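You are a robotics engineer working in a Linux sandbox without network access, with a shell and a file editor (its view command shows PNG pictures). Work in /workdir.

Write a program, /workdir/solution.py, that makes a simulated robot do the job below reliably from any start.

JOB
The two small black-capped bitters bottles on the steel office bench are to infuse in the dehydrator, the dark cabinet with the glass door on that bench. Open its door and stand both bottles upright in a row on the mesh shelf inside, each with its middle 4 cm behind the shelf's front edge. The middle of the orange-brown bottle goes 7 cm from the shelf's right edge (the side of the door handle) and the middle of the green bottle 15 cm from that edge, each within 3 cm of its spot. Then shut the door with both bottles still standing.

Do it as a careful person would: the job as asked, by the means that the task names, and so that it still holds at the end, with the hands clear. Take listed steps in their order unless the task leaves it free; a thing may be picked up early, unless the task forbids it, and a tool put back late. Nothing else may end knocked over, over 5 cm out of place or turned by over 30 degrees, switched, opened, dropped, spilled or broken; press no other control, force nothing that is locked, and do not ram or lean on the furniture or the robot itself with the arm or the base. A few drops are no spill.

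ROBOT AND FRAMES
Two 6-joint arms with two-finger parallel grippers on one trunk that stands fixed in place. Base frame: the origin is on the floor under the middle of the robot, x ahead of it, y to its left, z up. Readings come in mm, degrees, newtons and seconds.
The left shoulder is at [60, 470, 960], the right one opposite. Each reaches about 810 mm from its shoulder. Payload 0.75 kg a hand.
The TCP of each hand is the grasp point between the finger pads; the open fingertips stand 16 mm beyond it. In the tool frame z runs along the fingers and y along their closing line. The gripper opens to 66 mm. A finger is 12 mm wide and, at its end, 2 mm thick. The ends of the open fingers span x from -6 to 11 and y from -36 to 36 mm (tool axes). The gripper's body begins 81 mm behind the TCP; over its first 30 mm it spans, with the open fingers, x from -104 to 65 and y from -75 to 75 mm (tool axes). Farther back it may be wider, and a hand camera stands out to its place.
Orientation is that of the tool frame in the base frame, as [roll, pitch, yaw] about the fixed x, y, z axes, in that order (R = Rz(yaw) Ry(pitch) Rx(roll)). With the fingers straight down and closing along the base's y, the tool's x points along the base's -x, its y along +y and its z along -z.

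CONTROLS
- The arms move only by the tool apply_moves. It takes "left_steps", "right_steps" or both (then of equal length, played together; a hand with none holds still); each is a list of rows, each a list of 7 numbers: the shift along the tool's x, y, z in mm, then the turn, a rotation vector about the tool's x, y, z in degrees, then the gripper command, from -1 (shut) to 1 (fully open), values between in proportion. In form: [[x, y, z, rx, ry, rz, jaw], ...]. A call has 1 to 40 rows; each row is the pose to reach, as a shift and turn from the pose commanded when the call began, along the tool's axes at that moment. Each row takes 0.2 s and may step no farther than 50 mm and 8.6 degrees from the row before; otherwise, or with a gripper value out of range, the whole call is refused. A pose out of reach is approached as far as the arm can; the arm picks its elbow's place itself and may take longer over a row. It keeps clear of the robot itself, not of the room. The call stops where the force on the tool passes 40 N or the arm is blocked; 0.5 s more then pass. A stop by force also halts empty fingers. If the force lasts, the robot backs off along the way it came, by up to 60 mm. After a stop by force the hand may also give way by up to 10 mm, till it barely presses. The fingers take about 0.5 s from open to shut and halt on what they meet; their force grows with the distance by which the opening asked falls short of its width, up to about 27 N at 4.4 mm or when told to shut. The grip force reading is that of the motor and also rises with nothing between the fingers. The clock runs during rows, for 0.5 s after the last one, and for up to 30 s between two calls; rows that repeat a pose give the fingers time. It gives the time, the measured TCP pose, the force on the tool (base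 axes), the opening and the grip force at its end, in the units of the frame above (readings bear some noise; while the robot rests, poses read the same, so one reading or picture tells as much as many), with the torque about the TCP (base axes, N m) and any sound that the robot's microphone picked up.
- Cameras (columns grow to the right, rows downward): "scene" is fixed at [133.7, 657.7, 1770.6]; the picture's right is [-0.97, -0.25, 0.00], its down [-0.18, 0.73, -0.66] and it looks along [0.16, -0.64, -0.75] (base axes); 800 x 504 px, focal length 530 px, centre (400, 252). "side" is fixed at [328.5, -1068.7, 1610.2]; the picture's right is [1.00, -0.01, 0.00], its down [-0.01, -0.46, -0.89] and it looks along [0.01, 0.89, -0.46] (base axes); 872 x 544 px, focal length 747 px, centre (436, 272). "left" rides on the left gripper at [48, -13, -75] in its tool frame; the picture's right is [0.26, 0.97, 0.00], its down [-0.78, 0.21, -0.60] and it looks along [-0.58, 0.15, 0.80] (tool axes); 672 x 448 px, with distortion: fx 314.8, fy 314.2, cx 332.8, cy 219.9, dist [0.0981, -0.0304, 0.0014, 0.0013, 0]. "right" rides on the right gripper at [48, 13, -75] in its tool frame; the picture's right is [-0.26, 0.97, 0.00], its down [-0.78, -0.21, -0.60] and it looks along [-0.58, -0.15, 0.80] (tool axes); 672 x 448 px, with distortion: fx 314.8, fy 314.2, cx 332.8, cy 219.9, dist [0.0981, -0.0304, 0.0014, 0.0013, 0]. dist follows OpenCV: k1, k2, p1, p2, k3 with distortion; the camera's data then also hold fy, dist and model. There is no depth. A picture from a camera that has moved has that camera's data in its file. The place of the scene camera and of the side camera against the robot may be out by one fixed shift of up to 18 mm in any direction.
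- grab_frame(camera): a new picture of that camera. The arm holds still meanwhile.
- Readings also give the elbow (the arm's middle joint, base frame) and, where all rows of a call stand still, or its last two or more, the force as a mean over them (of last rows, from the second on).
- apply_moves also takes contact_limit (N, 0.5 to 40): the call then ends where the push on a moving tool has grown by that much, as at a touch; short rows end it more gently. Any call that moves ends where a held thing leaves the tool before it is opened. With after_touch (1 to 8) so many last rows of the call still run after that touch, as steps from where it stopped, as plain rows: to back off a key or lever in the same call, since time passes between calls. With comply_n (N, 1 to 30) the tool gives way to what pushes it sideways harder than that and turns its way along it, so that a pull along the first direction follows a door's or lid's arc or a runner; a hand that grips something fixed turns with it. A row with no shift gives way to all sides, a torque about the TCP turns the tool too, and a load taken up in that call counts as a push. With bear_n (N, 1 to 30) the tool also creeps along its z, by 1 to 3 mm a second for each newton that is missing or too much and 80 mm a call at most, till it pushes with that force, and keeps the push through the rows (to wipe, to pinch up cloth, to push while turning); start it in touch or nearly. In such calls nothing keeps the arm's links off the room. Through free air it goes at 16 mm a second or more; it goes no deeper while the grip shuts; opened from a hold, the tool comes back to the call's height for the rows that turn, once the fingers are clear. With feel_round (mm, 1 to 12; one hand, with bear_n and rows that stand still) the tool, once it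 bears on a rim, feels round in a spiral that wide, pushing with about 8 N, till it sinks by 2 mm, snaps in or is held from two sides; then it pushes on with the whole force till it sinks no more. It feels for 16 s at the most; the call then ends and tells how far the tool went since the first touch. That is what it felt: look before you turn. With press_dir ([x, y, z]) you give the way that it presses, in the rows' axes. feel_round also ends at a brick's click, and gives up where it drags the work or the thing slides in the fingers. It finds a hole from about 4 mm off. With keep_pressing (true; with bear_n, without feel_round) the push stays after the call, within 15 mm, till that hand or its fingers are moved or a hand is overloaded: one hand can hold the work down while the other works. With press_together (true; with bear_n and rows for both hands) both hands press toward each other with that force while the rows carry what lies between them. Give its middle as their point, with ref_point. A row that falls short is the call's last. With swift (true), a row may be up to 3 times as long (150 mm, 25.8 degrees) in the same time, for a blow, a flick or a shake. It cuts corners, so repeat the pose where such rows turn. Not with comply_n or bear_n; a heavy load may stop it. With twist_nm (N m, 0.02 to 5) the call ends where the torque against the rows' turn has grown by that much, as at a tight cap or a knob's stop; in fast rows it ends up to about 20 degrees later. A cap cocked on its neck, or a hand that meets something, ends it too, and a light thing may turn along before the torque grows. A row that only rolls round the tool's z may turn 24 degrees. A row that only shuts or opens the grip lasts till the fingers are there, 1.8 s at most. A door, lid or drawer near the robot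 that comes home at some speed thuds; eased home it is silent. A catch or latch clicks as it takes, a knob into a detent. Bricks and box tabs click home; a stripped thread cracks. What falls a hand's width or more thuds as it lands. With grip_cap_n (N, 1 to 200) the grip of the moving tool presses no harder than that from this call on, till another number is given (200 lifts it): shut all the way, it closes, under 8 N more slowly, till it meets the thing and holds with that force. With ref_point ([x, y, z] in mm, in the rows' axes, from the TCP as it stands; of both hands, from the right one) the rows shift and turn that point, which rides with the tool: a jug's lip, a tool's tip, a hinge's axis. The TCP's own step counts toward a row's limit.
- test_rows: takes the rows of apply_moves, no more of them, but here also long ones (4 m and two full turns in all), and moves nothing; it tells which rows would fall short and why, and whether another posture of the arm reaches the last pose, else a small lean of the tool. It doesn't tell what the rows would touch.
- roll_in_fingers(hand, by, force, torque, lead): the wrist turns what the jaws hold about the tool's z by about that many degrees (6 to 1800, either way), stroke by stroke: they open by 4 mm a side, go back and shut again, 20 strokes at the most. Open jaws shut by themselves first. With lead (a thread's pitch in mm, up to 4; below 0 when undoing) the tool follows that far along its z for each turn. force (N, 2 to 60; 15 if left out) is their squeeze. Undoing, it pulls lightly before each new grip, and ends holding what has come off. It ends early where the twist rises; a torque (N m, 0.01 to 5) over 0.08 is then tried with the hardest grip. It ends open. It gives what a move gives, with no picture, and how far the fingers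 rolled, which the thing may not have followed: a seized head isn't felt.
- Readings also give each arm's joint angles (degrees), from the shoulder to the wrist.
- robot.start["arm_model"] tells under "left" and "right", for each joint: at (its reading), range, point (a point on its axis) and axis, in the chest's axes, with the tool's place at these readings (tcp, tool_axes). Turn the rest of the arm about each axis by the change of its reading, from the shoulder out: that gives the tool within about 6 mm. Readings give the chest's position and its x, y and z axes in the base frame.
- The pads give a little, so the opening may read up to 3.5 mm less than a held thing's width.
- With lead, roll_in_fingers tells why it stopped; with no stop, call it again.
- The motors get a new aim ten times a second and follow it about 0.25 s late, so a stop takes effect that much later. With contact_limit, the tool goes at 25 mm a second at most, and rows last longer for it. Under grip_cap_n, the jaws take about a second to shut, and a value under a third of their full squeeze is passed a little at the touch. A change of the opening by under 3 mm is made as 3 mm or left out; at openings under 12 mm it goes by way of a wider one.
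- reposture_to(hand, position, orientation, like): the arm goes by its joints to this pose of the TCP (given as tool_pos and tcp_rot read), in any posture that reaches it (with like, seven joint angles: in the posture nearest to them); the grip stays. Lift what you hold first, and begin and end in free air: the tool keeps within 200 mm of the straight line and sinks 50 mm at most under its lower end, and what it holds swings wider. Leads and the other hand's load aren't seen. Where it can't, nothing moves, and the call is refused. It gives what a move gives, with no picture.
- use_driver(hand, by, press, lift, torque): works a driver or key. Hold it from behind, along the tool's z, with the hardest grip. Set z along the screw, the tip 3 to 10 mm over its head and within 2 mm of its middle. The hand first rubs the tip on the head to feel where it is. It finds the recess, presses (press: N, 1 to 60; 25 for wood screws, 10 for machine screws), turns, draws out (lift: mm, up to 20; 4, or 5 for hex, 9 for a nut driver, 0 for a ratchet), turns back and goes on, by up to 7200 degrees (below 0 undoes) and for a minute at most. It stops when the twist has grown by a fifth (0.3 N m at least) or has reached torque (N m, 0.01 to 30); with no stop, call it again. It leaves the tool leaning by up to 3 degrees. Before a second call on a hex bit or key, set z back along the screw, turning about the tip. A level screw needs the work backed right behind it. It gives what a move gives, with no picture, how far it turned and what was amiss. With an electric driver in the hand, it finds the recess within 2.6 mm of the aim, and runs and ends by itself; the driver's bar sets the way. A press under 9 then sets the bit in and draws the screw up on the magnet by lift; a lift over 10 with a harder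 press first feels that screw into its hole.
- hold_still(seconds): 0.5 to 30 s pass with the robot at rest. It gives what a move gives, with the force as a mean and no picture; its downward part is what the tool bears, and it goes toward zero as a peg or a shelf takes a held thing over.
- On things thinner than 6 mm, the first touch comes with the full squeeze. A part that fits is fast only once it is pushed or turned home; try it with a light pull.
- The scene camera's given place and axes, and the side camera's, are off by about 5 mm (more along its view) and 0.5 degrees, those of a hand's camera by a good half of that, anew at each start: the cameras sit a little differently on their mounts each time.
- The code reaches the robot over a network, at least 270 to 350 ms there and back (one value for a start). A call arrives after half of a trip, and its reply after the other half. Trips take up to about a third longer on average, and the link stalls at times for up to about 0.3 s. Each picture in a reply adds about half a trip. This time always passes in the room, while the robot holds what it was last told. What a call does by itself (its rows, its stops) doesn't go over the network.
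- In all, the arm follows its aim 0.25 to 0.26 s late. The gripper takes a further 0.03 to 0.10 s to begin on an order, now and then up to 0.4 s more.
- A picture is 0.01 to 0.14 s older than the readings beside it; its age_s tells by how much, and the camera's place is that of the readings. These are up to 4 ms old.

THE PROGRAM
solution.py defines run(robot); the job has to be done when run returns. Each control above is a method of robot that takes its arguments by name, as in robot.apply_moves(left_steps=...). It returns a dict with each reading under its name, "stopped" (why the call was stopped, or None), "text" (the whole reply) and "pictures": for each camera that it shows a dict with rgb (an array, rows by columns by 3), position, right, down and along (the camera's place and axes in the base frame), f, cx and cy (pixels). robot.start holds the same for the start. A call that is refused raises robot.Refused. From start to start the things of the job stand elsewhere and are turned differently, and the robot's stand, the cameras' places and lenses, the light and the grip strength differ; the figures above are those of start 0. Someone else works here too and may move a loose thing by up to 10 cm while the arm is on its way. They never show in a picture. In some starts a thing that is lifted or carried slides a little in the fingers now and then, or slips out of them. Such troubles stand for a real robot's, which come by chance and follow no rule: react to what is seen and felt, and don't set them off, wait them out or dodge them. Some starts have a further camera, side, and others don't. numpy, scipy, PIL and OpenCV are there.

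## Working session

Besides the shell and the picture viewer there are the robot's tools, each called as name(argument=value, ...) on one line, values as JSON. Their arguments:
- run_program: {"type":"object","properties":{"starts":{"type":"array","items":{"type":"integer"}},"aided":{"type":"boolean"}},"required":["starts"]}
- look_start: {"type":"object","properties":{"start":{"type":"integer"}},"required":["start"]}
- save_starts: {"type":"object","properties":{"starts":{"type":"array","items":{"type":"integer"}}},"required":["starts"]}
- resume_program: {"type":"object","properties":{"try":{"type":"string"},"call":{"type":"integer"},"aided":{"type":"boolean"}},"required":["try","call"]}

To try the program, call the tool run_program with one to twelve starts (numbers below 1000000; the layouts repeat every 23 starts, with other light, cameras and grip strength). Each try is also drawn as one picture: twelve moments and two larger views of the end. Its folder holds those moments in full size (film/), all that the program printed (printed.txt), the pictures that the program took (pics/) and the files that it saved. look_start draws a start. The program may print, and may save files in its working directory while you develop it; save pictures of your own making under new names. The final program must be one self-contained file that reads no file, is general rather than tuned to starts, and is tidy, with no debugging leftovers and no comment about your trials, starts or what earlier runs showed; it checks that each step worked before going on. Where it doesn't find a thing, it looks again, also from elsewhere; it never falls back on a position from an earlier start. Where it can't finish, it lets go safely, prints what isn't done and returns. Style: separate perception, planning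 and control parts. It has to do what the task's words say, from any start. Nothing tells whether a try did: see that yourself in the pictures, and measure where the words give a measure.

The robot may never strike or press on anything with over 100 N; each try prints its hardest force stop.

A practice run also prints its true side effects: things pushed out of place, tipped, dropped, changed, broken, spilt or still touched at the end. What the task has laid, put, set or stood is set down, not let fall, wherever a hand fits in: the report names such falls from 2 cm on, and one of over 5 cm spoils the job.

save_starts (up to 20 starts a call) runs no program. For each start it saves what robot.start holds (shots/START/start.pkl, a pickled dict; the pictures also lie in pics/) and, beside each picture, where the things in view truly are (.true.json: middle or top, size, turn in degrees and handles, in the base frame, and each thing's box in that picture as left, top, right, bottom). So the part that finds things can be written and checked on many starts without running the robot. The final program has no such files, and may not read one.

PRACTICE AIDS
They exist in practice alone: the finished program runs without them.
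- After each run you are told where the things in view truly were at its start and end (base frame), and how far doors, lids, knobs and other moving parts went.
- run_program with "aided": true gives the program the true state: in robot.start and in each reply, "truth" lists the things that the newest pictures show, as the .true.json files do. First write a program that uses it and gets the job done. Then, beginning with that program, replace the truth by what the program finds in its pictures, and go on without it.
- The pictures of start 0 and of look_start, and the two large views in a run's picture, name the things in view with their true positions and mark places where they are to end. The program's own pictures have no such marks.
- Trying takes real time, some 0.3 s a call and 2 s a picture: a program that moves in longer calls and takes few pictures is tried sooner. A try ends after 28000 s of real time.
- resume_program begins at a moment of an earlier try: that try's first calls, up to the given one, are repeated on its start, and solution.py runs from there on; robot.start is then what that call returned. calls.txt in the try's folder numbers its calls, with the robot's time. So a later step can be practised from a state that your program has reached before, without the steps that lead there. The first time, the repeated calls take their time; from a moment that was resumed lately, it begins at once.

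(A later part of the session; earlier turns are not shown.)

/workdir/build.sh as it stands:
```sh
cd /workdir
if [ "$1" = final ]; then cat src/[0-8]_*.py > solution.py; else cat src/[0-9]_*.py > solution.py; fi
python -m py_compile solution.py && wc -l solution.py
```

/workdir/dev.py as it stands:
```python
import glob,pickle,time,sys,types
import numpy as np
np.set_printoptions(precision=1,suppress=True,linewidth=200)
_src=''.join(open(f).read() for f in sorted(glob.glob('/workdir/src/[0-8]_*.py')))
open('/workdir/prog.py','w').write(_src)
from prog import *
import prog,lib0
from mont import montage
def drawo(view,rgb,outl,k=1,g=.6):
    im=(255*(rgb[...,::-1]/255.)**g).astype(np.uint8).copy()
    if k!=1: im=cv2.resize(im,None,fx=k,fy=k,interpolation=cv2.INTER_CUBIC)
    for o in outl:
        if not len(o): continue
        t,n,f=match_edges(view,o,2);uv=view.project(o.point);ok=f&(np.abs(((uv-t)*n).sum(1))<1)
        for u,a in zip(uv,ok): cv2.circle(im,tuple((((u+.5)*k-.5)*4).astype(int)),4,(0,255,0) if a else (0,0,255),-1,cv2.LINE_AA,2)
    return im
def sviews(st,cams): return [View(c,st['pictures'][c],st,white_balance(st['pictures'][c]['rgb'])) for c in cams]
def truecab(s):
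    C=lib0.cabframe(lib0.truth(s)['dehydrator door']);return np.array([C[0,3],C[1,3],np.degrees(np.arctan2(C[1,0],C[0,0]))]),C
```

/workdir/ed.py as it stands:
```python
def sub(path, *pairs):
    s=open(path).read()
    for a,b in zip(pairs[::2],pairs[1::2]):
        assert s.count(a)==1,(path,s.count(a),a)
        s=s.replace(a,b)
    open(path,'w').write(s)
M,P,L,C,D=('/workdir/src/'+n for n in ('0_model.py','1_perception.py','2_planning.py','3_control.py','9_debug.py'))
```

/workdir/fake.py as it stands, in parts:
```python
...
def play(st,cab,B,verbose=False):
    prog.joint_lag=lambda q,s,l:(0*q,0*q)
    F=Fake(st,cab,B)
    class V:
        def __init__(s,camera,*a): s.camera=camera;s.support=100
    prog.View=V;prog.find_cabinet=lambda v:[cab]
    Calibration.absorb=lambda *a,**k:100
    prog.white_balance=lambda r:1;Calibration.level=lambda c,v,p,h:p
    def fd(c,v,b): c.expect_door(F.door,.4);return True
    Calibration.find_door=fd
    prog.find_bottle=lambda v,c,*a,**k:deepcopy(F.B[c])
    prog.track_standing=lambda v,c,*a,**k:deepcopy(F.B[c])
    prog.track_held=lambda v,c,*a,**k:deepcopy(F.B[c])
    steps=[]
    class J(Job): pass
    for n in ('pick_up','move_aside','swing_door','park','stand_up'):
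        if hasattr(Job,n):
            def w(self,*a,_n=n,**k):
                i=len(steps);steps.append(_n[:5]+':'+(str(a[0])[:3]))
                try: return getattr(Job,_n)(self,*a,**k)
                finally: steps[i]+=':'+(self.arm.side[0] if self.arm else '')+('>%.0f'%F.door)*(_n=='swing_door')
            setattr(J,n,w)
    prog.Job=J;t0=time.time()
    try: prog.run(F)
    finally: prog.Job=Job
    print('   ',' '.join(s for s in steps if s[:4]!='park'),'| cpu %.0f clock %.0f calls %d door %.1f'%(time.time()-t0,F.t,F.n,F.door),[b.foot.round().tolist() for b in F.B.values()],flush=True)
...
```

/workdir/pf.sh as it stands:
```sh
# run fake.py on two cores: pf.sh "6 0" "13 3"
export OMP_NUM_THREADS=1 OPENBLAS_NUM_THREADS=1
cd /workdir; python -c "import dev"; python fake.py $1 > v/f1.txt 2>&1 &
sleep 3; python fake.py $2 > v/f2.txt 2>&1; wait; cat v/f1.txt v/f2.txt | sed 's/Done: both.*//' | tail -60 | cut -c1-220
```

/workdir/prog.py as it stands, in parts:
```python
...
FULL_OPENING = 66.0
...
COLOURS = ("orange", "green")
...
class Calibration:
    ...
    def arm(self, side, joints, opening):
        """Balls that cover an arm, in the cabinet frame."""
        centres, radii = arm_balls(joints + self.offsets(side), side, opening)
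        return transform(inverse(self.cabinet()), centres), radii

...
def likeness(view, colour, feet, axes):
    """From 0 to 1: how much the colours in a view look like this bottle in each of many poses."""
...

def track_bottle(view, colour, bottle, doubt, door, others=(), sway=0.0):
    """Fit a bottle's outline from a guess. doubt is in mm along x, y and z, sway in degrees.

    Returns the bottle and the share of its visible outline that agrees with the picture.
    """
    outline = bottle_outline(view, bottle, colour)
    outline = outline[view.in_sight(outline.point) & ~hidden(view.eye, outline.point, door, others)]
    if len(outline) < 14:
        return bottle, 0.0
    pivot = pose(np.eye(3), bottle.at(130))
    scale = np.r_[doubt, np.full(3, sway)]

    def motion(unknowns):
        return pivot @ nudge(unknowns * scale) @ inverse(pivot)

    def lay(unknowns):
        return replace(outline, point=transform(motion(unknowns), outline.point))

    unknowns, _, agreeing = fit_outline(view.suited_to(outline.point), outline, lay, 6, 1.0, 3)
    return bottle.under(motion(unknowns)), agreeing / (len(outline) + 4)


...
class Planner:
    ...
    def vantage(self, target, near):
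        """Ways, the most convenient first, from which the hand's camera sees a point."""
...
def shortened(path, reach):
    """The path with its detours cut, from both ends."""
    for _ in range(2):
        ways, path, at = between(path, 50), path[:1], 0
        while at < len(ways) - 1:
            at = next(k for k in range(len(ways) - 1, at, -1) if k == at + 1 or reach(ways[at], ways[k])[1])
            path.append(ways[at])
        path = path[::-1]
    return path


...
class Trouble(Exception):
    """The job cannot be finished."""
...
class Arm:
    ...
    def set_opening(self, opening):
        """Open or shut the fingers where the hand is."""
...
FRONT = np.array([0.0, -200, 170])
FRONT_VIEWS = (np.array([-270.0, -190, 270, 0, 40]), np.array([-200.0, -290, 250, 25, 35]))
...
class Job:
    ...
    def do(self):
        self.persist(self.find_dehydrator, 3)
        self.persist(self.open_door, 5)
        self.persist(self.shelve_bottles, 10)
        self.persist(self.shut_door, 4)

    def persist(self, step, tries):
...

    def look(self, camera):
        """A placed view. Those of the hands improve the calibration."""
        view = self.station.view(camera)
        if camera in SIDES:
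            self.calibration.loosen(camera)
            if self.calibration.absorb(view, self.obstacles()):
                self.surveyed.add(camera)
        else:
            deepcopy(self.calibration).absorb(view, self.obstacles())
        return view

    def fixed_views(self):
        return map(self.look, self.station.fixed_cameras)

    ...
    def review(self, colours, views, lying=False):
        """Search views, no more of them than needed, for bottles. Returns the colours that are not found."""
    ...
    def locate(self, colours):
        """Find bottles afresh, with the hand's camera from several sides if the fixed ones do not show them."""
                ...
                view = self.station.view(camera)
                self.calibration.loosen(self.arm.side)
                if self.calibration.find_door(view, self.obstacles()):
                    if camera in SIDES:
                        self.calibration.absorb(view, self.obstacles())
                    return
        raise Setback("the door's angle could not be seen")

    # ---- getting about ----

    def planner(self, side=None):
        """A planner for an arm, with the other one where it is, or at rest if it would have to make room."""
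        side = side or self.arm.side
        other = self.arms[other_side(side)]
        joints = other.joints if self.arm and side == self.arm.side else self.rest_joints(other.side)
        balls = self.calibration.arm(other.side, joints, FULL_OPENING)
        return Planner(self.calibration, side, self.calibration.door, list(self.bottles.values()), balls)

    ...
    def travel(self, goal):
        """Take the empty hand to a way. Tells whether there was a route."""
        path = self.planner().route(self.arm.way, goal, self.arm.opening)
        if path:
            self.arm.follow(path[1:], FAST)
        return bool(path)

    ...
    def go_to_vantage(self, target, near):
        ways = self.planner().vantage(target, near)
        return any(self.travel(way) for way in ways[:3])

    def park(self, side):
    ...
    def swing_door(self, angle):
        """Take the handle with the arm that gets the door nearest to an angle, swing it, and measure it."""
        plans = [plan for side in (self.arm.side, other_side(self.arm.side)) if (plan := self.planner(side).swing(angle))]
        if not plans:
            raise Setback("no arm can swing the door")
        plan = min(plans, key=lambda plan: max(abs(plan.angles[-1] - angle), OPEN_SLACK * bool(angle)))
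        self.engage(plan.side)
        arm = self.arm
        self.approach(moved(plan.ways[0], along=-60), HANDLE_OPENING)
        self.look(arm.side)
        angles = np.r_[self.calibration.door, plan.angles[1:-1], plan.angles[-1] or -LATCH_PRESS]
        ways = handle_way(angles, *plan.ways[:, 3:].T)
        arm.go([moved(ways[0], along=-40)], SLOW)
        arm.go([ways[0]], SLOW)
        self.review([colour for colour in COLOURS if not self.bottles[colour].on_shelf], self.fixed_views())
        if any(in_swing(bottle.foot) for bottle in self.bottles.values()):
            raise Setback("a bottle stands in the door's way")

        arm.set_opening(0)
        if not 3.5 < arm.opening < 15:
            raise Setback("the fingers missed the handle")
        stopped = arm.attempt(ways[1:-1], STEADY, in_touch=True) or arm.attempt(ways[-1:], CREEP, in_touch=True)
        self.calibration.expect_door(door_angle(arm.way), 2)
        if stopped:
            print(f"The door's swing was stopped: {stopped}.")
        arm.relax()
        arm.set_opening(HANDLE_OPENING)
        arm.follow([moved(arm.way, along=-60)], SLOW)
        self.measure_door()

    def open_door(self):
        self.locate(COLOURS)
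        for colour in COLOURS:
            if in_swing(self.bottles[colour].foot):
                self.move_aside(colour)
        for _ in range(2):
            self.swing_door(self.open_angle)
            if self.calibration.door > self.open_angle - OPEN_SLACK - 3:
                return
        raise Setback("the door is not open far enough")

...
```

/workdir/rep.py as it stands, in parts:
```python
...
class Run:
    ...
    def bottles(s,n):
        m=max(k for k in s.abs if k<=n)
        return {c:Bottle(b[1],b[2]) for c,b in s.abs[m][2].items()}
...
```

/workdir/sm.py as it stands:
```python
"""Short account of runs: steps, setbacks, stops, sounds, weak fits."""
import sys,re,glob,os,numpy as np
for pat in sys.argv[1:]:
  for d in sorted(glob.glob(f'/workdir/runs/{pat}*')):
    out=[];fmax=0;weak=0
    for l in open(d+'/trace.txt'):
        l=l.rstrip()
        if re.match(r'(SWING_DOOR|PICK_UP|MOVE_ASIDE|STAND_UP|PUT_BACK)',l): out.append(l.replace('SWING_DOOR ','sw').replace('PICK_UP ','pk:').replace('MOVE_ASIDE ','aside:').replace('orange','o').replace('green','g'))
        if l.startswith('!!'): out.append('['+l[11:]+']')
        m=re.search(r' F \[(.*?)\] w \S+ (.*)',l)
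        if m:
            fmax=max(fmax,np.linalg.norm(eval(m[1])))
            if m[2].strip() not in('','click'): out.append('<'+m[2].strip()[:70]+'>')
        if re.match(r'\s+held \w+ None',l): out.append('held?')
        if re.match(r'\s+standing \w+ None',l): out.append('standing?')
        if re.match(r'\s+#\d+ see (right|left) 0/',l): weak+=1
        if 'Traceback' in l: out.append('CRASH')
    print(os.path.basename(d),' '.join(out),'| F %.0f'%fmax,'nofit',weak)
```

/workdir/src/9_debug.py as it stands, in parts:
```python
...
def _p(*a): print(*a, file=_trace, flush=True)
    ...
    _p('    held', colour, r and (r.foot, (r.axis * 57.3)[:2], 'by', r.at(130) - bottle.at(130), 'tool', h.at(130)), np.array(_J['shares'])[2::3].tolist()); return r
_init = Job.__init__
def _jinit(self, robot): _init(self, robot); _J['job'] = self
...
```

View /workdir/v/fin.png

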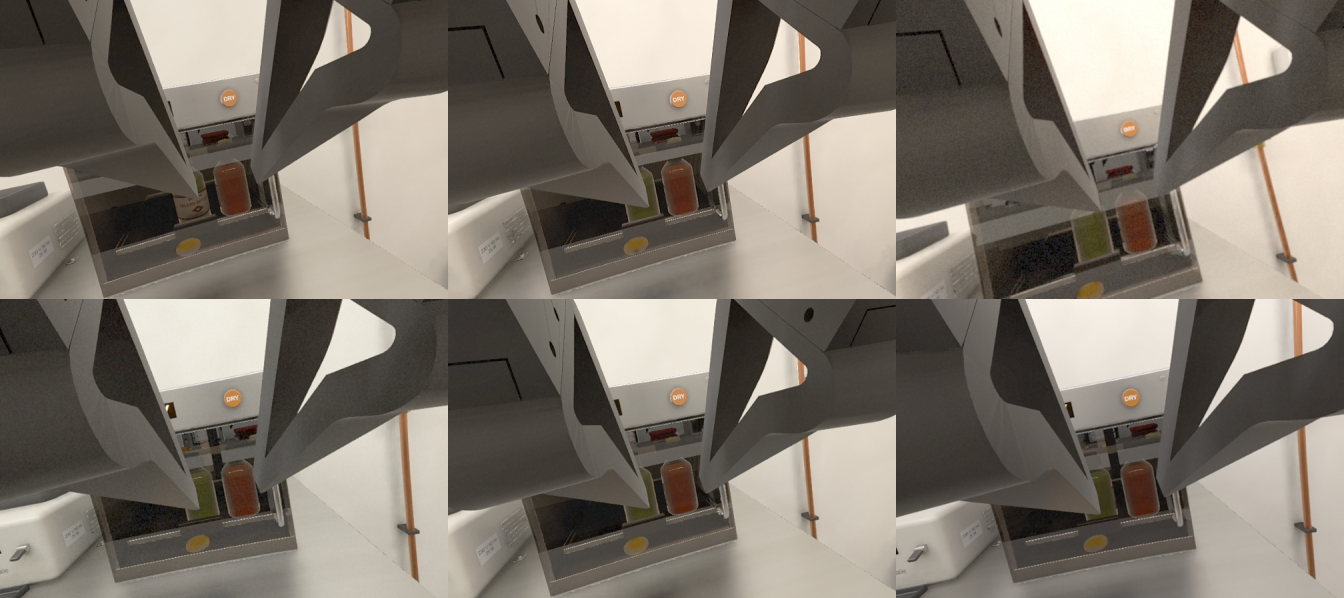

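```bash
cd /workdir && python - <<'E'
from ed import *
sub(P,'''def track_bottle(view''','''def shows_through_glass(view, colour, bottle):
    """Whether the colours in a view, dimmed by the shut door, bear out that a bottle stands there."""
    return likeness(view, colour, bottle.foot[None], bottle.axis[None])[0] > 0.25


def track_bottle(view''')
sub(C,'''        self.persist(self.open_door, 5)
        self.persist(self.shelve_bottles, 10)
        self.persist(self.shut_door, 4)
''','''        for _ in range(2):
            self.persist(self.open_door, 5)
            self.persist(self.shelve_bottles, 10)
            self.persist(self.shut_door, 4)
            if self.persist(self.bottles_still_stand, 2):
                return
        raise Trouble("the bottles cannot be made out behind the glass")
''',
'''        ways = self.planner().vantage(target, near)
        return any(self.travel(way) for way in ways[:3])
''','''        """Take the hand to where its camera sees a point past the open fingers. Tells whether it got there."""
        arrived = any(self.travel(way) for way in self.planner().vantage(target, near)[:3])
        if arrived and self.arm.jaw < 1:
            self.arm.set_opening(FULL_OPENING)
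        return arrived
''',
'''    def open_door(self):
        self.locate(COLOURS)
''','''    def open_door(self):
        self.locate(self.outside())
''',
'''        self.review([colour for colour in COLOURS if not self.bottles[colour].on_shelf], self.fixed_views())
''','''        self.review(self.outside(), self.fixed_views())
''',
'''    def look(self, camera):''','''    def outside(self):
        """The colours of the bottles that are not known to be on the shelf."""
        return [colour for colour in COLOURS if colour not in self.bottles or not self.bottles[colour].on_shelf]

    def look(self, camera):''',
'''    # ---- getting about ----
''','''    def bottles_still_stand(self):
        """Look through the shut door, from a second side if need be."""
        unseen = COLOURS
        for near in FRONT_VIEWS:
            if unseen and self.go_to_vantage(FRONT, near):
                view = self.look(self.arm.side)
                unseen = [colour for colour in unseen if not shows_through_glass(view, colour, self.bottles[colour])]
        return not unseen

    # ---- getting about ----
''')
sub(D,'''_init = Job.__init__''','''_stg = shows_through_glass
def shows_through_glass(view, colour, b):
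    _p('    GLASS', colour, round(likeness(view, colour, b.foot[None], b.axis[None])[0], 2)); return _stg(view, colour, b)
_init = Job.__init__''')
sub('fake.py',"    steps=[]\n","    prog.shows_through_glass=lambda *a:True\n    steps=[]\n")
sub('sm.py',"        if 'Traceback'","        if 'GLASS' in l: out.append(l.split()[1][0]+l.split()[2])\n        if 'Traceback'")
E
sh pf.sh "0" "1"; sh build.sh
```

```text
== 0 
    swing:70:r>70 pick_:ora:r pick_:gre:r swing:0:r>0 | cpu 18 clock 152 calls 64 door 0.0 [[74.0, -253.0, 64.0], [74.0, -164.0, 64.0]]
== 1 
    move_:ora:r pick_:ora:r move_:gre:r pick_:gre:r swing:70:r>70 pick_:ora:r pick_:gre:r swing:0:r>0 | cpu 22 clock 209 calls 88 door 0.0 [[74.0, -253.0, 64.0], [74.0, -164.0, 64.0]]
2060 solution.py
```

run_program(starts=[114,115,116,117,118,119,120,121,122,123,124,128])

```text
start 114: the program ran to its end; ended at 252 s after 120 calls; force stops 0; side effects: none; picture: runs/010_start114/film.png
truly, at the start (base frame, mm): dehydrator door middle [489.0, -53.0, 1034.0], turned to 0.0 degrees (shut 0.0, open 105.0); orange bitters bottle middle [340.0, -280.0, 972.0], turned 90.0 degrees; celery bitters bottle middle [430.0, -285.0, 972.0], turned 90.0 degrees; dehydrator dry key middle [481.0, -150.0, 1195.0], slid to -0.0 (shut 0.0, open 4.0); tip cup middle [407.0, 410.0, 935.0], turned 170.0 degrees; one-unit coin middle [393.0, 402.0, 905.0], turned -46.0 degrees; two-unit coin middle [407.0, 426.0, 905.0], turned -137.0 degrees; fifty-cent coin middle [421.0, 402.0, 905.0], turned 63.0 degrees; orange slice middle [400.0, 600.0, 903.0], turned 90.0 degrees; coin counter switch middle [524.0, 300.0, 985.0], turned to -0.0 degrees (shut 0.0, open 44.0); orange slice middle [397.0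, -20.0, 903.0], turned -114.0 degrees; date label printer print key middle [637.0, 680.0, 1014.0], slid to -0.0 (shut 0.0, open 4.0)
truly, at the end (base frame, mm): dehydrator door middle [489.0, -53.0, 1034.0], turned to -0.0 degrees (shut 0.0, open 105.0); orange bitters bottle middle [560.0, -136.0, 1036.0], turned 92.0 degrees; celery bitters bottle middle [560.0, -49.0, 1036.0], turned 93.0 degrees; tip cup middle [407.0, 410.0, 935.0], turned 170.0 degrees; dehydrator dry key middle [481.0, -150.0, 1195.0], slid to -0.0 (shut 0.0, open 4.0); one-unit coin middle [393.0, 402.0, 905.0], turned -46.0 degrees; two-unit coin middle [407.0, 426.0, 905.0], turned -137.0 degrees; fifty-cent coin middle [421.0, 402.0, 905.0], turned 63.0 degrees; orange slice middle [400.0, 600.0, 903.0], turned 90.0 degrees; orange slice middle [397.0, -20.0, 903.0], turned -114.0 degrees; date label printer print key middle [637.0, 680.0, 1014.0], slid to -0.0 (shut 0.0, open 4.0)
truly, parts that move: dehydrator door turns from 0 (shut) to 105 (open) degrees: 0 at the start, 0 to 69.2 on the way, -0 at the end; dehydrator dry key slides from 0 (shut) to 4 (open) mm: -0 at the start, -0 to -0 on the way, -0 at the end; coin counter switch turns from 0 (shut) to 44 (open) degrees: -0 at the start, -0 to -0 on the way, -0 at the end; date label printer print key slides from 0 (shut) to 4 (open) mm: -0 at the start, -0 to -0 on the way, -0 at the end; dehydrator tray slides from 0 (shut) to 220 (open) mm: 0 at the start, 0 to 0 on the way, 0 at the end; dehydrator fan turns from 0 (shut) to 360 (open) degrees: 0 at the start, 0 to 0 on the way, 0 at the end
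Setback: the green bottle is not where it was.
Done: both bottles stand on their spots and the door is shut.
END {'orange': array([  72. , -251.9,   64.4]), 'green': array([  75.2, -164.8,   64.3])} calls 120 clock 251.2

start 115: the program ran to its end; ended at 299 s after 149 calls; force stops 1, the hardest at 40 N; side effects: none; picture: runs/010_start115/film.png
truly, at the start (base frame, mm): dehydrator door middle [539.0, -53.0, 1034.0], turned to 0.0 degrees (shut 0.0, open 105.0); orange bitters bottle middle [390.0, -260.0, 972.0], turned 90.0 degrees; celery bitters bottle middle [498.0, -264.0, 972.0], turned 11.0 degrees; dehydrator dry key middle [531.0, -150.0, 1195.0], slid to -0.0 (shut 0.0, open 4.0); tip cup middle [457.0, 430.0, 935.0], turned 170.0 degrees; two-unit coin middle [457.0, 446.0, 905.0], turned -137.0 degrees; fifty-cent coin middle [471.0, 422.0, 905.0], turned 63.0 degrees; orange slice middle [450.0, 600.0, 903.0], turned 90.0 degrees; coin counter switch middle [574.0, 300.0, 985.0], turned to -0.0 degrees (shut 0.0, open 44.0); orange slice middle [447.0, -20.0, 903.0], turned -114.0 degrees
truly, at the end (base frame, mm): dehydrator door middle [539.0, -53.0, 1034.0], turned to -0.0 degrees (shut 0.0, open 105.0); orange bitters bottle middle [611.0, -138.0, 1036.0], turned 89.0 degrees; celery bitters bottle middle [611.0, -49.0, 1036.0], turned 13.0 degrees; dehydrator dry key middle [531.0, -150.0, 1195.0], slid to -0.0 (shut 0.0, open 4.0); tip cup middle [457.0, 430.0, 935.0], turned 170.0 degrees; two-unit coin middle [457.0, 446.0, 905.0], turned -137.0 degrees; fifty-cent coin middle [471.0, 422.0, 905.0], turned 63.0 degrees; orange slice middle [441.0, 3.0, 903.0], turned -105.0 degrees; orange slice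 middle [450.0, 600.0, 903.0], turned 90.0 degrees; coin counter switch middle [574.0, 300.0, 985.0], turned to -0.0 degrees (shut 0.0, open 44.0)
truly, parts that move: dehydrator door turns from 0 (shut) to 105 (open) degrees: 0 at the start, 0 to 69.5 on the way, -0 at the end; dehydrator dry key slides from 0 (shut) to 4 (open) mm: -0 at the start, -0 to -0 on the way, -0 at the end; coin counter switch turns from 0 (shut) to 44 (open) degrees: -0 at the start, -0 to -0 on the way, -0 at the end; dehydrator tray slides from 0 (shut) to 220 (open) mm: 0 at the start, 0 to 0 on the way, -0 at the end; dehydrator fan turns from 0 (shut) to 360 (open) degrees: 0 at the start, 0 to 0 on the way, 0 at the end
Setback: the right arm was stopped: the hand fell short.
Done: both bottles stand on their spots and the door is shut.
END {'orange': array([  72.6, -254.2,   64.6]), 'green': array([  74.5, -164.5,   64.4])} calls 149 clock 298.2

start 116: the program ran to its end; ended at 323 s after 156 calls; force stops 0; side effects: none; picture: runs/010_start116/film.png
truly, at the start (base frame, mm): dehydrator door middle [489.0, -53.0, 1034.0], turned to 0.0 degrees (shut 0.0, open 105.0); orange bitters bottle middle [340.0, -224.0, 972.0], turned 90.0 degrees; celery bitters bottle middle [458.0, -239.0, 972.0], turned 99.0 degrees; dehydrator dry key middle [481.0, -150.0, 1195.0], slid to -0.0 (shut 0.0, open 4.0); tip cup middle [407.0, 466.0, 935.0], turned 170.0 degrees; one-unit coin middle [393.0, 458.0, 905.0], turned -46.0 degrees; two-unit coin middle [407.0, 482.0, 905.0], turned -137.0 degrees; fifty-cent coin middle [421.0, 458.0, 905.0], turned 63.0 degrees; orange slice middle [400.0, 600.0, 903.0], turned 90.0 degrees; coin counter switch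 middle [524.0, 300.0, 985.0], turned to -0.0 degrees (shut 0.0, open 44.0); orange slice middle [397.0, -20.0, 903.0], turned -114.0 degrees; date label printer print key middle [637.0, 680.0, 1014.0], slid to -0.0 (shut 0.0, open 4.0)
truly, at the end (base frame, mm): dehydrator door middle [489.0, -53.0, 1034.0], turned to 0.0 degrees (shut 0.0, open 105.0); orange bitters bottle middle [561.0, -138.0, 1036.0], turned 92.0 degrees; celery bitters bottle middle [561.0, -51.0, 1036.0], turned 104.0 degrees; tip cup middle [407.0, 466.0, 935.0], turned 170.0 degrees; one-unit coin middle [393.0, 458.0, 905.0], turned -46.0 degrees; two-unit coin middle [407.0, 482.0, 905.0], turned -137.0 degrees; dehydrator dry key middle [481.0, -150.0, 1195.0], slid to -0.0 (shut 0.0, open 4.0); fifty-cent coin middle [421.0, 458.0, 905.0], turned 63.0 degrees; orange slice middle [400.0, 600.0, 903.0], turned 90.0 degrees; orange slice middle [397.0, -20.0, 903.0], turned -114.0 degrees; coin counter switch middle [524.0, 300.0, 985.0], turned to -0.0 degrees (shut 0.0, open 44.0); date label printer print key middle [637.0, 680.0, 1014.0], slid to -0.0 (shut 0.0, open 4.0)
truly, parts that move: dehydrator door turns from 0 (shut) to 105 (open) degrees: 0 at the start, 0 to 69.6 on the way, 0 at the end; dehydrator dry key slides from 0 (shut) to 4 (open) mm: -0 at the start, -0 to -0 on the way, -0 at the end; coin counter switch turns from 0 (shut) to 44 (open) degrees: -0 at the start, -0 to -0 on the way, -0 at the end; date label printer print key slides from 0 (shut) to 4 (open) mm: -0 at the start, -0 to -0 on the way, -0 at the end; dehydrator tray slides from 0 (shut) to 220 (open) mm: 0 at the start, 0 to 0 on the way, -0 at the end; dehydrator fan turns from 0 (shut) to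 360 (open) degrees: 0 at the start, 0 to 0 on the way, 0 at the end
Setback: the orange bottle has slid in the fingers.
Done: both bottles stand on their spots and the door is shut.
END {'orange': array([  76.6, -253.3,   63.6]), 'green': array([  74.2, -165.9,   64.7])} calls 156 clock 322.6

start 117: the program ran to its end; ended at 251 s after 116 calls; force stops 0; side effects: none; picture: runs/010_start117/film.png
truly, at the start (base frame, mm): dehydrator door middle [489.0, -53.0, 1034.0], turned to 0.0 degrees (shut 0.0, open 105.0); orange bitters bottle middle [340.0, -259.0, 972.0], turned 90.0 degrees; celery bitters bottle middle [436.0, -270.0, 972.0], turned -84.0 degrees; dehydrator dry key middle [481.0, -150.0, 1195.0], slid to -0.0 (shut 0.0, open 4.0); tip cup middle [407.0, 431.0, 935.0], turned 170.0 degrees; one-unit coin middle [393.0, 423.0, 905.0], turned -46.0 degrees; two-unit coin middle [407.0, 447.0, 905.0], turned -137.0 degrees; fifty-cent coin middle [421.0, 423.0, 905.0], turned 63.0 degrees; orange slice middle [400.0, 600.0, 903.0], turned 90.0 degrees; coin counter switch middle [524.0, 300.0, 985.0], turned to -0.0 degrees (shut 0.0, open 44.0); orange slice middle [397.0, -20.0, 903.0], turned -114.0 degrees; date label printer print key middle [637.0, 680.0, 1014.0], slid to -0.0 (shut 0.0, open 4.0)
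truly, at the end (base frame, mm): dehydrator door middle [489.0, -53.0, 1034.0], turned to 0.0 degrees (shut 0.0, open 105.0); tip cup middle [407.0, 431.0, 935.0], turned 170.0 degrees; one-unit coin middle [393.0, 423.0, 905.0], turned -46.0 degrees; two-unit coin middle [407.0, 447.0, 905.0], turned -137.0 degrees; dehydrator dry key middle [481.0, -150.0, 1195.0], slid to -0.0 (shut 0.0, open 4.0); fifty-cent coin middle [421.0, 423.0, 905.0], turned 63.0 degrees; orange slice middle [400.0, 600.0, 903.0], turned 90.0 degrees; coin counter switch middle [524.0, 300.0, 985.0], turned to -0.0 degrees (shut 0.0, open 44.0); date label printer print key middle [637.0, 680.0, 1014.0], slid to -0.0 (shut 0.0, open 4.0)
truly, parts that move: dehydrator door turns from 0 (shut) to 105 (open) degrees: 0 at the start, 0 to 69.4 on the way, 0 at the end; dehydrator dry key slides from 0 (shut) to 4 (open) mm: -0 at the start, -0 to -0 on the way, -0 at the end; coin counter switch turns from 0 (shut) to 44 (open) degrees: -0 at the start, -0 to -0 on the way, -0 at the end; date label printer print key slides from 0 (shut) to 4 (open) mm: -0 at the start, -0 to -0 on the way, -0 at the end; dehydrator tray slides from 0 (shut) to 220 (open) mm: 0 at the start, 0 to 0 on the way, 0 at the end
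Setback: the orange bottle is not where it was.
Done: both bottles stand on their spots and the door is shut.
END {'orange': array([  76.2, -254.8,   63.9]), 'green': array([  77.1, -165.5,   63.9])} calls 116 clock 250.1

start 118: the program ran to its end; ended at 227 s after 108 calls; force stops 0; side effects: none; picture: runs/010_start118/film.png
truly, at the start (base frame, mm): dehydrator door middle [539.0, -3.0, 1034.0], turned to 0.0 degrees (shut 0.0, open 105.0); orange bitters bottle middle [381.0, -253.0, 972.0], turned 177.0 degrees; celery bitters bottle middle [499.0, -218.0, 972.0], turned 85.0 degrees; dehydrator dry key middle [531.0, -100.0, 1195.0], slid to -0.0 (shut 0.0, open 4.0); tip cup middle [457.0, 468.0, 935.0], turned 170.0 degrees; two-unit coin middle [457.0, 484.0, 905.0], turned -137.0 degrees; fifty-cent coin middle [471.0, 460.0, 905.0], turned 63.0 degrees; orange slice middle [450.0, 650.0, 903.0], turned 90.0 degrees; coin counter switch middle [574.0, 350.0, 985.0], turned to -0.0 degrees (shut 0.0, open 44.0); orange slice middle [447.0, 30.0, 903.0], turned -114.0 degrees
truly, at the end (base frame, mm): dehydrator door middle [539.0, -3.0, 1034.0], turned to 0.0 degrees (shut 0.0, open 105.0); orange bitters bottle middle [609.0, -87.0, 1036.0], turned -178.0 degrees; celery bitters bottle middle [610.0, 0.0, 1036.0], turned 90.0 degrees; dehydrator dry key middle [531.0, -100.0, 1195.0], slid to -0.0 (shut 0.0, open 4.0); tip cup middle [457.0, 468.0, 935.0], turned 170.0 degrees; two-unit coin middle [457.0, 484.0, 905.0], turned -137.0 degrees; fifty-cent coin middle [471.0, 460.0, 905.0], turned 63.0 degrees; orange slice middle [447.0, 30.0, 903.0], turned -114.0 degrees; orange slice middle [450.0, 650.0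, 903.0], turned 90.0 degrees; coin counter switch middle [574.0, 350.0, 985.0], turned to -0.0 degrees (shut 0.0, open 44.0)
truly, parts that move: dehydrator door turns from 0 (shut) to 105 (open) degrees: 0 at the start, 0 to 64.4 on the way, 0 at the end; dehydrator dry key slides from 0 (shut) to 4 (open) mm: -0 at the start, -0 to -0 on the way, -0 at the end; coin counter switch turns from 0 (shut) to 44 (open) degrees: -0 at the start, -0 to -0 on the way, -0 at the end; dehydrator fan turns from 0 (shut) to 360 (open) degrees: 0 at the start, 0 to 0 on the way, 0 at the end; dehydrator tray slides from 0 (shut) to 220 (open) mm: 0 at the start, 0 to 0.1 on the way, 0.1 at the end
Done: both bottles stand on their spots and the door is shut.
END {'orange': array([  74.9, -252.4,   63.7]), 'green': array([  72.8, -166.8,   64.7])} calls 108 clock 226.6

start 119: the program ran to its end; ended at 241 s after 112 calls; force stops 0; side effects: none; picture: runs/010_start119/film.png
truly, at the start (base frame, mm): dehydrator door middle [489.0, -53.0, 1034.0], turned to 0.0 degrees (shut 0.0, open 105.0); orange bitters bottle middle [325.0, -303.0, 972.0], turned 90.0 degrees; celery bitters bottle middle [432.0, -291.0, 972.0], turned -5.0 degrees; dehydrator dry key middle [481.0, -150.0, 1195.0], slid to -0.0 (shut 0.0, open 4.0); tip cup middle [407.0, 400.0, 935.0], turned 170.0 degrees; two-unit coin middle [407.0, 416.0, 905.0], turned -137.0 degrees; one-unit coin middle [393.0, 392.0, 905.0], turned -46.0 degrees; fifty-cent coin middle [421.0, 392.0, 905.0], turned 63.0 degrees; orange slice middle [400.0, 600.0, 903.0], turned 90.0 degrees; coin counter switch middle [524.0, 300.0, 985.0], turned to -0.0 degrees (shut 0.0, open 44.0);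 orange slice middle [397.0, -20.0, 903.0], turned -114.0 degrees; date label printer print key middle [637.0, 680.0, 1014.0], slid to -0.0 (shut 0.0, open 4.0)
truly, at the end (base frame, mm): dehydrator door middle [489.0, -53.0, 1034.0], turned to -0.0 degrees (shut 0.0, open 105.0); orange bitters bottle middle [558.0, -138.0, 1036.0], turned 93.0 degrees; drying mesh top [627.0, -50.0, 963.0], turned -90.0 degrees; celery bitters bottle middle [561.0, -49.0, 1036.0], turned -2.0 degrees; tip cup middle [407.0, 400.0, 935.0], turned 170.0 degrees; dehydrator dry key middle [481.0, -150.0, 1195.0], slid to -0.0 (shut 0.0, open 4.0); two-unit coin middle [407.0, 416.0, 905.0], turned -137.0 degrees; one-unit coin middle [393.0, 392.0, 905.0], turned -46.0 degrees; fifty-cent coin middle [421.0, 392.0, 905.0], turned 63.0 degrees; orange slice middle [400.0, 600.0, 903.0], turned 90.0 degrees; orange slice middle [397.0, -20.0, 903.0], turned -114.0 degrees; coin counter switch middle [524.0, 300.0, 985.0], turned to -0.0 degrees (shut 0.0, open 44.0); date label printer print key middle [637.0, 680.0, 1014.0], slid to -0.0 (shut 0.0, open 4.0)
truly, parts that move: dehydrator door turns from 0 (shut) to 105 (open) degrees: 0 at the start, 0 to 69.4 on the way, -0 at the end; dehydrator dry key slides from 0 (shut) to 4 (open) mm: -0 at the start, -0 to -0 on the way, -0 at the end; coin counter switch turns from 0 (shut) to 44 (open) degrees: -0 at the start, -0 to -0 on the way, -0 at the end; date label printer print key slides from 0 (shut) to 4 (open) mm: -0 at the start, -0 to -0 on the way, -0 at the end; dehydrator fan turns from 0 (shut) to 360 (open) degrees: 0 at the start, 0 to 0 on the way, 0 at the end; dehydrator tray slides from 0 (shut) to 220 (open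) mm: 0 at the start, 0 to 0 on the way, 0 at the end
Done: both bottles stand on their spots and the door is shut.
END {'orange': array([  74.2, -252.7,   63.9]), 'green': array([  77.4, -163.5,   63.9])} calls 112 clock 240.2

start 120: the program ran to its end; ended at 238 s after 113 calls; force stops 0; side effects: none; picture: runs/010_start120/film.png
truly, at the start (base frame, mm): dehydrator door middle [539.0, -3.0, 1034.0], turned to 0.0 degrees (shut 0.0, open 105.0); orange bitters bottle middle [395.0, -237.0, 972.0], turned -180.0 degrees; celery bitters bottle middle [510.0, -259.0, 972.0], turned 9.0 degrees; dehydrator dry key middle [531.0, -100.0, 1195.0], slid to -0.0 (shut 0.0, open 4.0); orange slice middle [447.0, 30.0, 903.0], turned -114.0 degrees; coin counter switch middle [574.0, 350.0, 985.0], turned to -0.0 degrees (shut 0.0, open 44.0)
truly, at the end (base frame, mm): dehydrator door middle [539.0, -3.0, 1034.0], turned to 0.0 degrees (shut 0.0, open 105.0); orange bitters bottle middle [608.0, -88.0, 1036.0], turned -180.0 degrees; dehydrator dry key middle [531.0, -100.0, 1195.0], slid to -0.0 (shut 0.0, open 4.0); tip cup middle [457.0, 480.0, 935.0], turned 170.0 degrees; orange slice middle [447.0, 30.0, 903.0], turned -114.0 degrees; orange slice middle [450.0, 650.0, 903.0], turned 90.0 degrees; coin counter switch middle [574.0, 350.0, 985.0], turned to -0.0 degrees (shut 0.0, open 44.0)
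truly, parts that move: dehydrator door turns from 0 (shut) to 105 (open) degrees: 0 at the start, 0 to 64.3 on the way, 0 at the end; dehydrator dry key slides from 0 (shut) to 4 (open) mm: -0 at the start, -0 to -0 on the way, -0 at the end; coin counter switch turns from 0 (shut) to 44 (open) degrees: -0 at the start, -0 to -0 on the way, -0 at the end; dehydrator tray slides from 0 (shut) to 220 (open) mm: 0 at the start, 0 to 0 on the way, 0 at the end
Done: both bottles stand on their spots and the door is shut.
END {'orange': array([  73.1, -253.9,   63.7]), 'green': array([  75.8, -164.3,   63. ])} calls 113 clock 237.5

start 121: the program ran to its end; ended at 388 s after 180 calls; force stops 0; side effects: none; picture: runs/010_start121/film.png
truly, at the start (base frame, mm): dehydrator door middle [521.0, -171.0, 1034.0], turned to 0.0 degrees (shut 0.0, open 105.0); orange bitters bottle middle [283.0, -175.0, 972.0], turned 141.0 degrees; celery bitters bottle middle [357.0, -284.0, 972.0], turned -141.0 degrees; dehydrator dry key middle [446.0, -234.0, 1195.0], slid to -0.0 (shut 0.0, open 4.0); orange slice middle [479.0, -83.0, 903.0], turned -159.0 degrees
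truly, at the end (base frame, mm): dehydrator door middle [521.0, -171.0, 1034.0], turned to 0.0 degrees (shut 0.0, open 105.0); orange bitters bottle middle [510.0, -282.0, 1036.0], turned 111.0 degrees; dehydrator dry key middle [446.0, -234.0, 1195.0], slid to -0.0 (shut 0.0, open 4.0); orange slice middle [479.0, -83.0, 903.0], turned -159.0 degrees; dehydrator tray middle [638.0, -285.0, 963.0], slid to 0.0 (shut 0.0, open 220.0)
truly, parts that move: dehydrator door turns from 0 (shut) to 105 (open) degrees: 0 at the start, 0 to 64.9 on the way, 0 at the end; dehydrator dry key slides from 0 (shut) to 4 (open) mm: -0 at the start, -0 to -0 on the way, -0 at the end; dehydrator tray slides from 0 (shut) to 220 (open) mm: 0 at the start, 0 to 0 on the way, 0 at the end; coin counter switch turns from 0 (shut) to 44 (open) degrees: -0 at the start, -0 to -0 on the way, -0 at the end; dehydrator fan turns from 0 (shut) to 360 (open) degrees: 0 at the start, 0 to 0 on the way, 0 at the end
Done: both bottles stand on their spots and the door is shut.
END {'orange': array([  75.4, -254.6,   63.8]), 'green': array([  73.4, -166.3,   64.2])} calls 180 clock 387.5

start 122: the program ran to its end; ended at 271 s after 131 calls; force stops 0; side effects: none; picture: runs/010_start122/film.png
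truly, at the start (base frame, mm): dehydrator door middle [489.0, -53.0, 1034.0], turned to 0.0 degrees (shut 0.0, open 105.0); orange bitters bottle middle [340.0, -266.0, 972.0], turned 90.0 degrees; celery bitters bottle middle [443.0, -298.0, 972.0], turned 85.0 degrees; dehydrator dry key middle [481.0, -150.0, 1195.0], slid to -0.0 (shut 0.0, open 4.0); tip cup middle [407.0, 424.0, 935.0], turned 170.0 degrees; one-unit coin middle [393.0, 416.0, 905.0], turned -46.0 degrees; two-unit coin middle [407.0, 440.0, 905.0], turned -137.0 degrees; fifty-cent coin middle [421.0, 416.0, 905.0], turned 63.0 degrees; orange slice middle [400.0, 600.0, 903.0], turned 90.0 degrees; coin counter switch middle [524.0, 300.0, 985.0], turned to -0.0 degrees (shut 0.0, open 44.0); orange slice middle [397.0, -20.0, 903.0], turned -114.0 degrees; date label printer print key middle [637.0, 680.0, 1014.0], slid to -0.0 (shut 0.0, open 4.0); dehydrator tray middle [652.0, -50.0, 963.0], slid to 0.0 (shut 0.0, open 220.0)
truly, at the end (base frame, mm): dehydrator door middle [489.0, -53.0, 1034.0], turned to -0.0 degrees (shut 0.0, open 105.0); orange bitters bottle middle [560.0, -137.0, 1036.0], turned 91.0 degrees; celery bitters bottle middle [559.0, -45.0, 1036.0], turned 92.0 degrees; tip cup middle [407.0, 424.0, 935.0], turned 170.0 degrees; one-unit coin middle [393.0, 416.0, 905.0], turned -46.0 degrees; two-unit coin middle [407.0, 440.0, 905.0], turned -137.0 degrees; dehydrator dry key middle [481.0, -150.0, 1195.0], slid to -0.0 (shut 0.0, open 4.0); fifty-cent coin middle [421.0, 416.0, 905.0], turned 63.0 degrees; orange slice middle [400.0, 600.0, 903.0], turned 90.0 degrees; orange slice middle [397.0, -20.0, 903.0], turned -114.0 degrees; coin counter switch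 middle [524.0, 300.0, 985.0], turned to -0.0 degrees (shut 0.0, open 44.0); date label printer print key middle [637.0, 680.0, 1014.0], slid to -0.0 (shut 0.0, open 4.0)
truly, parts that move: dehydrator door turns from 0 (shut) to 105 (open) degrees: 0 at the start, 0 to 69.2 on the way, -0 at the end; dehydrator dry key slides from 0 (shut) to 4 (open) mm: -0 at the start, -0 to -0 on the way, -0 at the end; coin counter switch turns from 0 (shut) to 44 (open) degrees: -0 at the start, -0 to -0 on the way, -0 at the end; date label printer print key slides from 0 (shut) to 4 (open) mm: -0 at the start, -0 to -0 on the way, -0 at the end; dehydrator tray slides from 0 (shut) to 220 (open) mm: 0 at the start, 0 to 0 on the way, 0 at the end
Setback: the green bottle has slid in the fingers.
Done: both bottles stand on their spots and the door is shut.
END {'orange': array([  74.8, -252.3,   64. ]), 'green': array([  74.4, -160.4,   63.8])} calls 131 clock 270.0

start 123: the program ran to its end; ended at 238 s after 108 calls; force stops 0; side effects: none; picture: runs/010_start123/film.png
truly, at the start (base frame, mm): dehydrator door middle [489.0, -53.0, 1034.0], turned to 0.0 degrees (shut 0.0, open 105.0); orange bitters bottle middle [335.0, -252.0, 972.0], turned -177.0 degrees; celery bitters bottle middle [422.0, -284.0, 972.0], turned -3.0 degrees; dehydrator dry key middle [481.0, -150.0, 1195.0], slid to -0.0 (shut 0.0, open 4.0); tip cup middle [407.0, 416.0, 935.0], turned 170.0 degrees; one-unit coin middle [393.0, 408.0, 905.0], turned -46.0 degrees; two-unit coin middle [407.0, 432.0, 905.0], turned -137.0 degrees; fifty-cent coin middle [421.0, 408.0, 905.0], turned 63.0 degrees; orange slice middle [400.0, 600.0, 903.0], turned 90.0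 degrees; coin counter switch middle [524.0, 300.0, 985.0], turned to -0.0 degrees (shut 0.0, open 44.0); orange slice middle [397.0, -20.0, 903.0], turned -114.0 degrees; date label printer print key middle [637.0, 680.0, 1014.0], slid to -0.0 (shut 0.0, open 4.0)
truly, at the end (base frame, mm): dehydrator door middle [489.0, -53.0, 1034.0], turned to 0.0 degrees (shut 0.0, open 105.0); orange bitters bottle middle [559.0, -137.0, 1036.0], turned -175.0 degrees; celery bitters bottle middle [561.0, -50.0, 1036.0], turned 0.0 degrees; tip cup middle [407.0, 416.0, 935.0], turned 170.0 degrees; dehydrator dry key middle [481.0, -150.0, 1195.0], slid to -0.0 (shut 0.0, open 4.0); one-unit coin middle [393.0, 408.0, 905.0], turned -46.0 degrees; two-unit coin middle [407.0, 432.0, 905.0], turned -137.0 degrees; fifty-cent coin middle [421.0, 408.0, 905.0], turned 63.0 degrees; orange slice middle [400.0, 600.0, 903.0], turned 90.0 degrees; orange slice middle [397.0, -20.0, 903.0], turned -114.0 degrees; coin counter switch middle [524.0, 300.0, 985.0], turned to -0.0 degrees (shut 0.0, open 44.0); date label printer print key middle [637.0, 680.0, 1014.0], slid to -0.0 (shut 0.0, open 4.0)
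truly, parts that move: dehydrator door turns from 0 (shut) to 105 (open) degrees: 0 at the start, 0 to 69.5 on the way, 0 at the end; dehydrator dry key slides from 0 (shut) to 4 (open) mm: -0 at the start, -0 to -0 on the way, -0 at the end; coin counter switch turns from 0 (shut) to 44 (open) degrees: -0 at the start, -0 to -0 on the way, -0 at the end; date label printer print key slides from 0 (shut) to 4 (open) mm: -0 at the start, -0 to -0 on the way, -0 at the end; dehydrator tray slides from 0 (shut) to 220 (open) mm: 0 at the start, 0 to 0.1 on the way, 0.1 at the end; dehydrator fan turns from 0 (shut) to 360 (open) degrees: 0 at the start, 0 to 0 on the way, 0 at the end
Done: both bottles stand on their spots and the door is shut.
END {'orange': array([  73.4, -251.9,   63.7]), 'green': array([  73.4, -165.5,   64.7])} calls 108 clock 236.7

start 124: the program ran to its end; ended at 338 s after 157 calls; force stops 0; side effects: none; picture: runs/010_start124/film.png
truly, at the start (base frame, mm): dehydrator door middle [539.0, -3.0, 1034.0], turned to 0.0 degrees (shut 0.0, open 105.0); orange bitters bottle middle [390.0, -214.0, 972.0], turned 90.0 degrees; celery bitters bottle middle [480.0, -219.0, 972.0], turned 90.0 degrees; dehydrator dry key middle [531.0, -100.0, 1195.0], slid to -0.0 (shut 0.0, open 4.0); orange slice middle [447.0, 30.0, 903.0], turned -114.0 degrees; coin counter switch middle [574.0, 350.0, 985.0], turned to -0.0 degrees (shut 0.0, open 44.0)
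truly, at the end (base frame, mm): dehydrator door middle [539.0, -3.0, 1034.0], turned to 0.0 degrees (shut 0.0, open 105.0); orange bitters bottle middle [611.0, -89.0, 1036.0], turned 90.0 degrees; dehydrator dry key middle [531.0, -100.0, 1195.0], slid to -0.0 (shut 0.0, open 4.0); tip cup middle [457.0, 476.0, 935.0], turned 170.0 degrees; orange slice middle [447.0, 30.0, 903.0], turned -114.0 degrees; coin counter switch middle [574.0, 350.0, 985.0], turned to -0.0 degrees (shut 0.0, open 44.0)
truly, parts that move: dehydrator door turns from 0 (shut) to 105 (open) degrees: 0 at the start, 0 to 64.6 on the way, 0 at the end; dehydrator dry key slides from 0 (shut) to 4 (open) mm: -0 at the start, -0 to -0 on the way, -0 at the end; coin counter switch turns from 0 (shut) to 44 (open) degrees: -0 at the start, -0 to -0 on the way, -0 at the end; dehydrator tray slides from 0 (shut) to 220 (open) mm: 0 at the start, 0 to 0 on the way, 0 at the end
Not done: the last check is missing, because the bottles cannot be made out behind the glass.
END {'orange': array([  72.8, -254.7,   64. ]), 'green': array([  73.4, -164. ,   64.3])} calls 157 clock 337.9

start 128: the program ran to its end; ended at 347 s after 159 calls; force stops 1, the hardest at 40 N; side effects: none; picture: runs/010_start128/film.png
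truly, at the start (base frame, mm): dehydrator door middle [489.0, 147.0, 1034.0], turned to 0.0 degrees (shut 0.0, open 105.0); orange bitters bottle middle [332.0, -49.0, 972.0], turned 176.0 degrees; celery bitters bottle middle [448.0, -55.0, 972.0], turned 91.0 degrees; dehydrator dry key middle [481.0, 50.0, 1195.0], slid to -0.0 (shut 0.0, open 4.0); orange slice middle [397.0, 180.0, 903.0], turned -114.0 degrees; dehydrator tray middle [652.0, 150.0, 963.0], slid to 0.0 (shut 0.0, open 220.0); coin counter switch middle [524.0, 500.0, 985.0], turned to -0.0 degrees (shut 0.0, open 44.0)
truly, at the end (base frame, mm): dehydrator door middle [489.0, 147.0, 1034.0], turned to -0.0 degrees (shut 0.0, open 105.0); orange bitters bottle middle [560.0, 62.0, 1036.0], turned 179.0 degrees; celery bitters bottle middle [560.0, 151.0, 1036.0], turned 117.0 degrees; dehydrator dry key middle [481.0, 50.0, 1195.0], slid to -0.0 (shut 0.0, open 4.0); orange slice middle [397.0, 180.0, 903.0], turned -114.0 degrees
truly, parts that move: dehydrator door turns from 0 (shut) to 105 (open) degrees: 0 at the start, 0 to 100.1 on the way, -0 at the end; dehydrator dry key slides from 0 (shut) to 4 (open) mm: -0 at the start, -0 to -0 on the way, -0 at the end; dehydrator tray slides from 0 (shut) to 220 (open) mm: 0 at the start, 0 to 0 on the way, 0 at the end; coin counter switch turns from 0 (shut) to 44 (open) degrees: -0 at the start, -0 to -0 on the way, -0 at the end; dehydrator fan turns from 0 (shut) to 360 (open) degrees: 0 at the start, 0 to 0 on the way, 0 at the end
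The door's swing was stopped: stopped in row 10 (left hand): the force on the tool passed its limit at 40 N (the readings are from after the stop); the commanded pose is now the measured one.
Done: both bottles stand on their spots and the door is shut.
END {'orange': array([  71.6, -253.4,   64.5]), 'green': array([  73.4, -164.8,   64. ])} calls 159 clock 345.9
```

```bash
cd /workdir && python sm.py 010; grep -n "SETBACK" -B16 -A16 runs/010_start115/trace.txt | grep -v "see right" | cut -c1-250
```

```text
010_start114 sw70 pk:o pk:g [the green bottle is not where it was] pk:g sw0 o0.83 g0.6 | F 18 nofit 21
010_start115 sw70 pk:o pk:g held? held? held? held? <the hand fell short> [the right arm was stopped: the hand fell short] PUT_BACK held? held? held? held? <stopped in row 13 (right hand): the force on the tool passed its limit> pk:g sw0 o0.66 g0.48 | F 21 nofit 31
010_start116 aside:o pk:o aside:g pk:g sw70 pk:o [the orange bottle has slid in the fingers] PUT_BACK pk:o pk:g sw0 o0.8 g0.55 | F 21 nofit 29
010_start117 aside:o pk:o standing? [the orange bottle is not where it was] sw70 pk:o pk:g sw0 o0.82 g0.45 | F 14 nofit 20
010_start118 sw65 pk:o pk:g sw0 o0.58 g0.41 | F 14 nofit 19
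010_start119 sw70 pk:o pk:g sw0 o0.8 g0.49 | F 9 nofit 19
010_start120 sw65 pk:o pk:g sw0 o0.83 g0.57 | F 14 nofit 21
010_start121 aside:o pk:o aside:g pk:g sw65 sw65 pk:o pk:g sw0 sw0 o0.79 g0.47 | F 26 nofit 19
010_start122 sw70 pk:o pk:g [the green bottle has slid in the fingers] PUT_BACK pk:g sw0 o0.83 g0.5 | F 23 nofit 28
010_start123 sw70 pk:o pk:g sw0 o0.82 g0.61 | F 16 nofit 18
010_start124 sw65 pk:o pk:g sw0 o0.63 g0.22 g0.24 sw65 sw0 o0.63 g0.19 g0.23 | F 13 nofit 19
010_start128 aside:g pk:g sw100 aside:o pk:o pk:o pk:g sw0 <stopped in row 10 (left hand): the force on the tool passed its limit > o0.83 g0.56 | F 3 nofit 21
170-    held green None [0.23, 0.34]
171-BRING [ -62.  -164.    18.     7.5] 16.0
172-  #79 t=163 r n=8 way [ -62.9 -165.3  156.5    7.2  -16. ] lag [-0.02, -0.42, -1.03, -0.57, -0.24, 0.09] F [-8.1, -17.5, 16.2] w 28.1  
173-      miss [-1.8 -1.4  8.6 -0.3 -0.7]
175-    held green None [0.2, 0.26]
176-  #81 t=165 r n=4 way [ -62.9 -164.1  156.1    7.4  -16. ] lag [-0.17, -0.52, -0.71, -0.67, -0.04, 0.33] F [-5.4, -10.2, 20.5] w 28.1  
177-      miss [-1.7 -0.1  8.1 -0.1 -0.7]
178-  #82 t=167 r n=4 way [ -62.4 -163.1  156.2    7.9  -16. ] lag [-0.22, -0.52, -0.37, -0.31, 0.26, -0.17] F [0.1, 0.1, 22.7] w 28.1  
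179-      miss [-1.2  0.8  8.3  0.4 -0.7]
180-  #83 t=169 r n=4 way [ -62.1 -163.4  156.7    8.   -16.3] lag [-0.12, -0.52, -0.11, 0.43, 0.26, -0.5] F [5.2, 6.9, 27.3] w 28.1  
181-      miss [-1.   0.6  8.7  0.5 -1. ]
182-BRING [ -62.  -164.   104.     7.5] 8.0
183-  #84 t=172 r n=12 way [ -53.3 -159.2  184.     7.4  -10.2] lag [0.08, -7.66, -1.86, -2.79, 1.51, -0.06] F [-1.0, -0.6, -12.2] w 28.1 the hand fell short 
184-      miss [  7.9   4.8 -49.9  -0.1   5.1]
185:!! SETBACK the right arm was stopped: the hand fell short
186-LET_GO
187-PUT_BACK
188-  #85 t=174 r n=8 way [ -62.5 -168.6  196.7    7.7  -18.5] lag [0.35, 2.88, 1.09, -0.41, 0.96, 0.63] F [1.0, 1.1, 3.5] w 28.1  
189-      miss [-1.3 -4.6 48.8  0.2 -3.2]
191-    held green None [0.27, 0.26]
192-  #87 t=179 r n=15 way [ -62.2 -258.4  176.5    2.4  -17.1] lag [0.05, -1.0, 0.29, -0.4, 0.99, -0.22] F [9.8, 15.4, -10.0] w 28.1  
193-      miss [-1.  -2.8 26.2  0.4 -1.7]
195-    held green None [0.19, 0.32]
196-  #89 t=184 r n=14 way [ -61.6 -349.4  162.8   -3.4  -16.5] lag [0.07, -2.32, 0.01, -0.27, 0.32, -0.01] F [10.9, 13.2, -11.3] w 28.1  
197-      miss [-0.4 -2.  10.3 -0.  -1.2]
199-    held green None [0.22, 0.18]
200-  #91 t=187 r n=9 way [ -36.2 -377.6  157.2    5.   -16.1] lag [-0.34, -2.38, -0.03, -0.84, 0.48, -0.01] F [10.6, 11.1, -12.2] w 28.1  
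201-      miss [-1.5 -0.3  9.2 -0.  -0.8]
```

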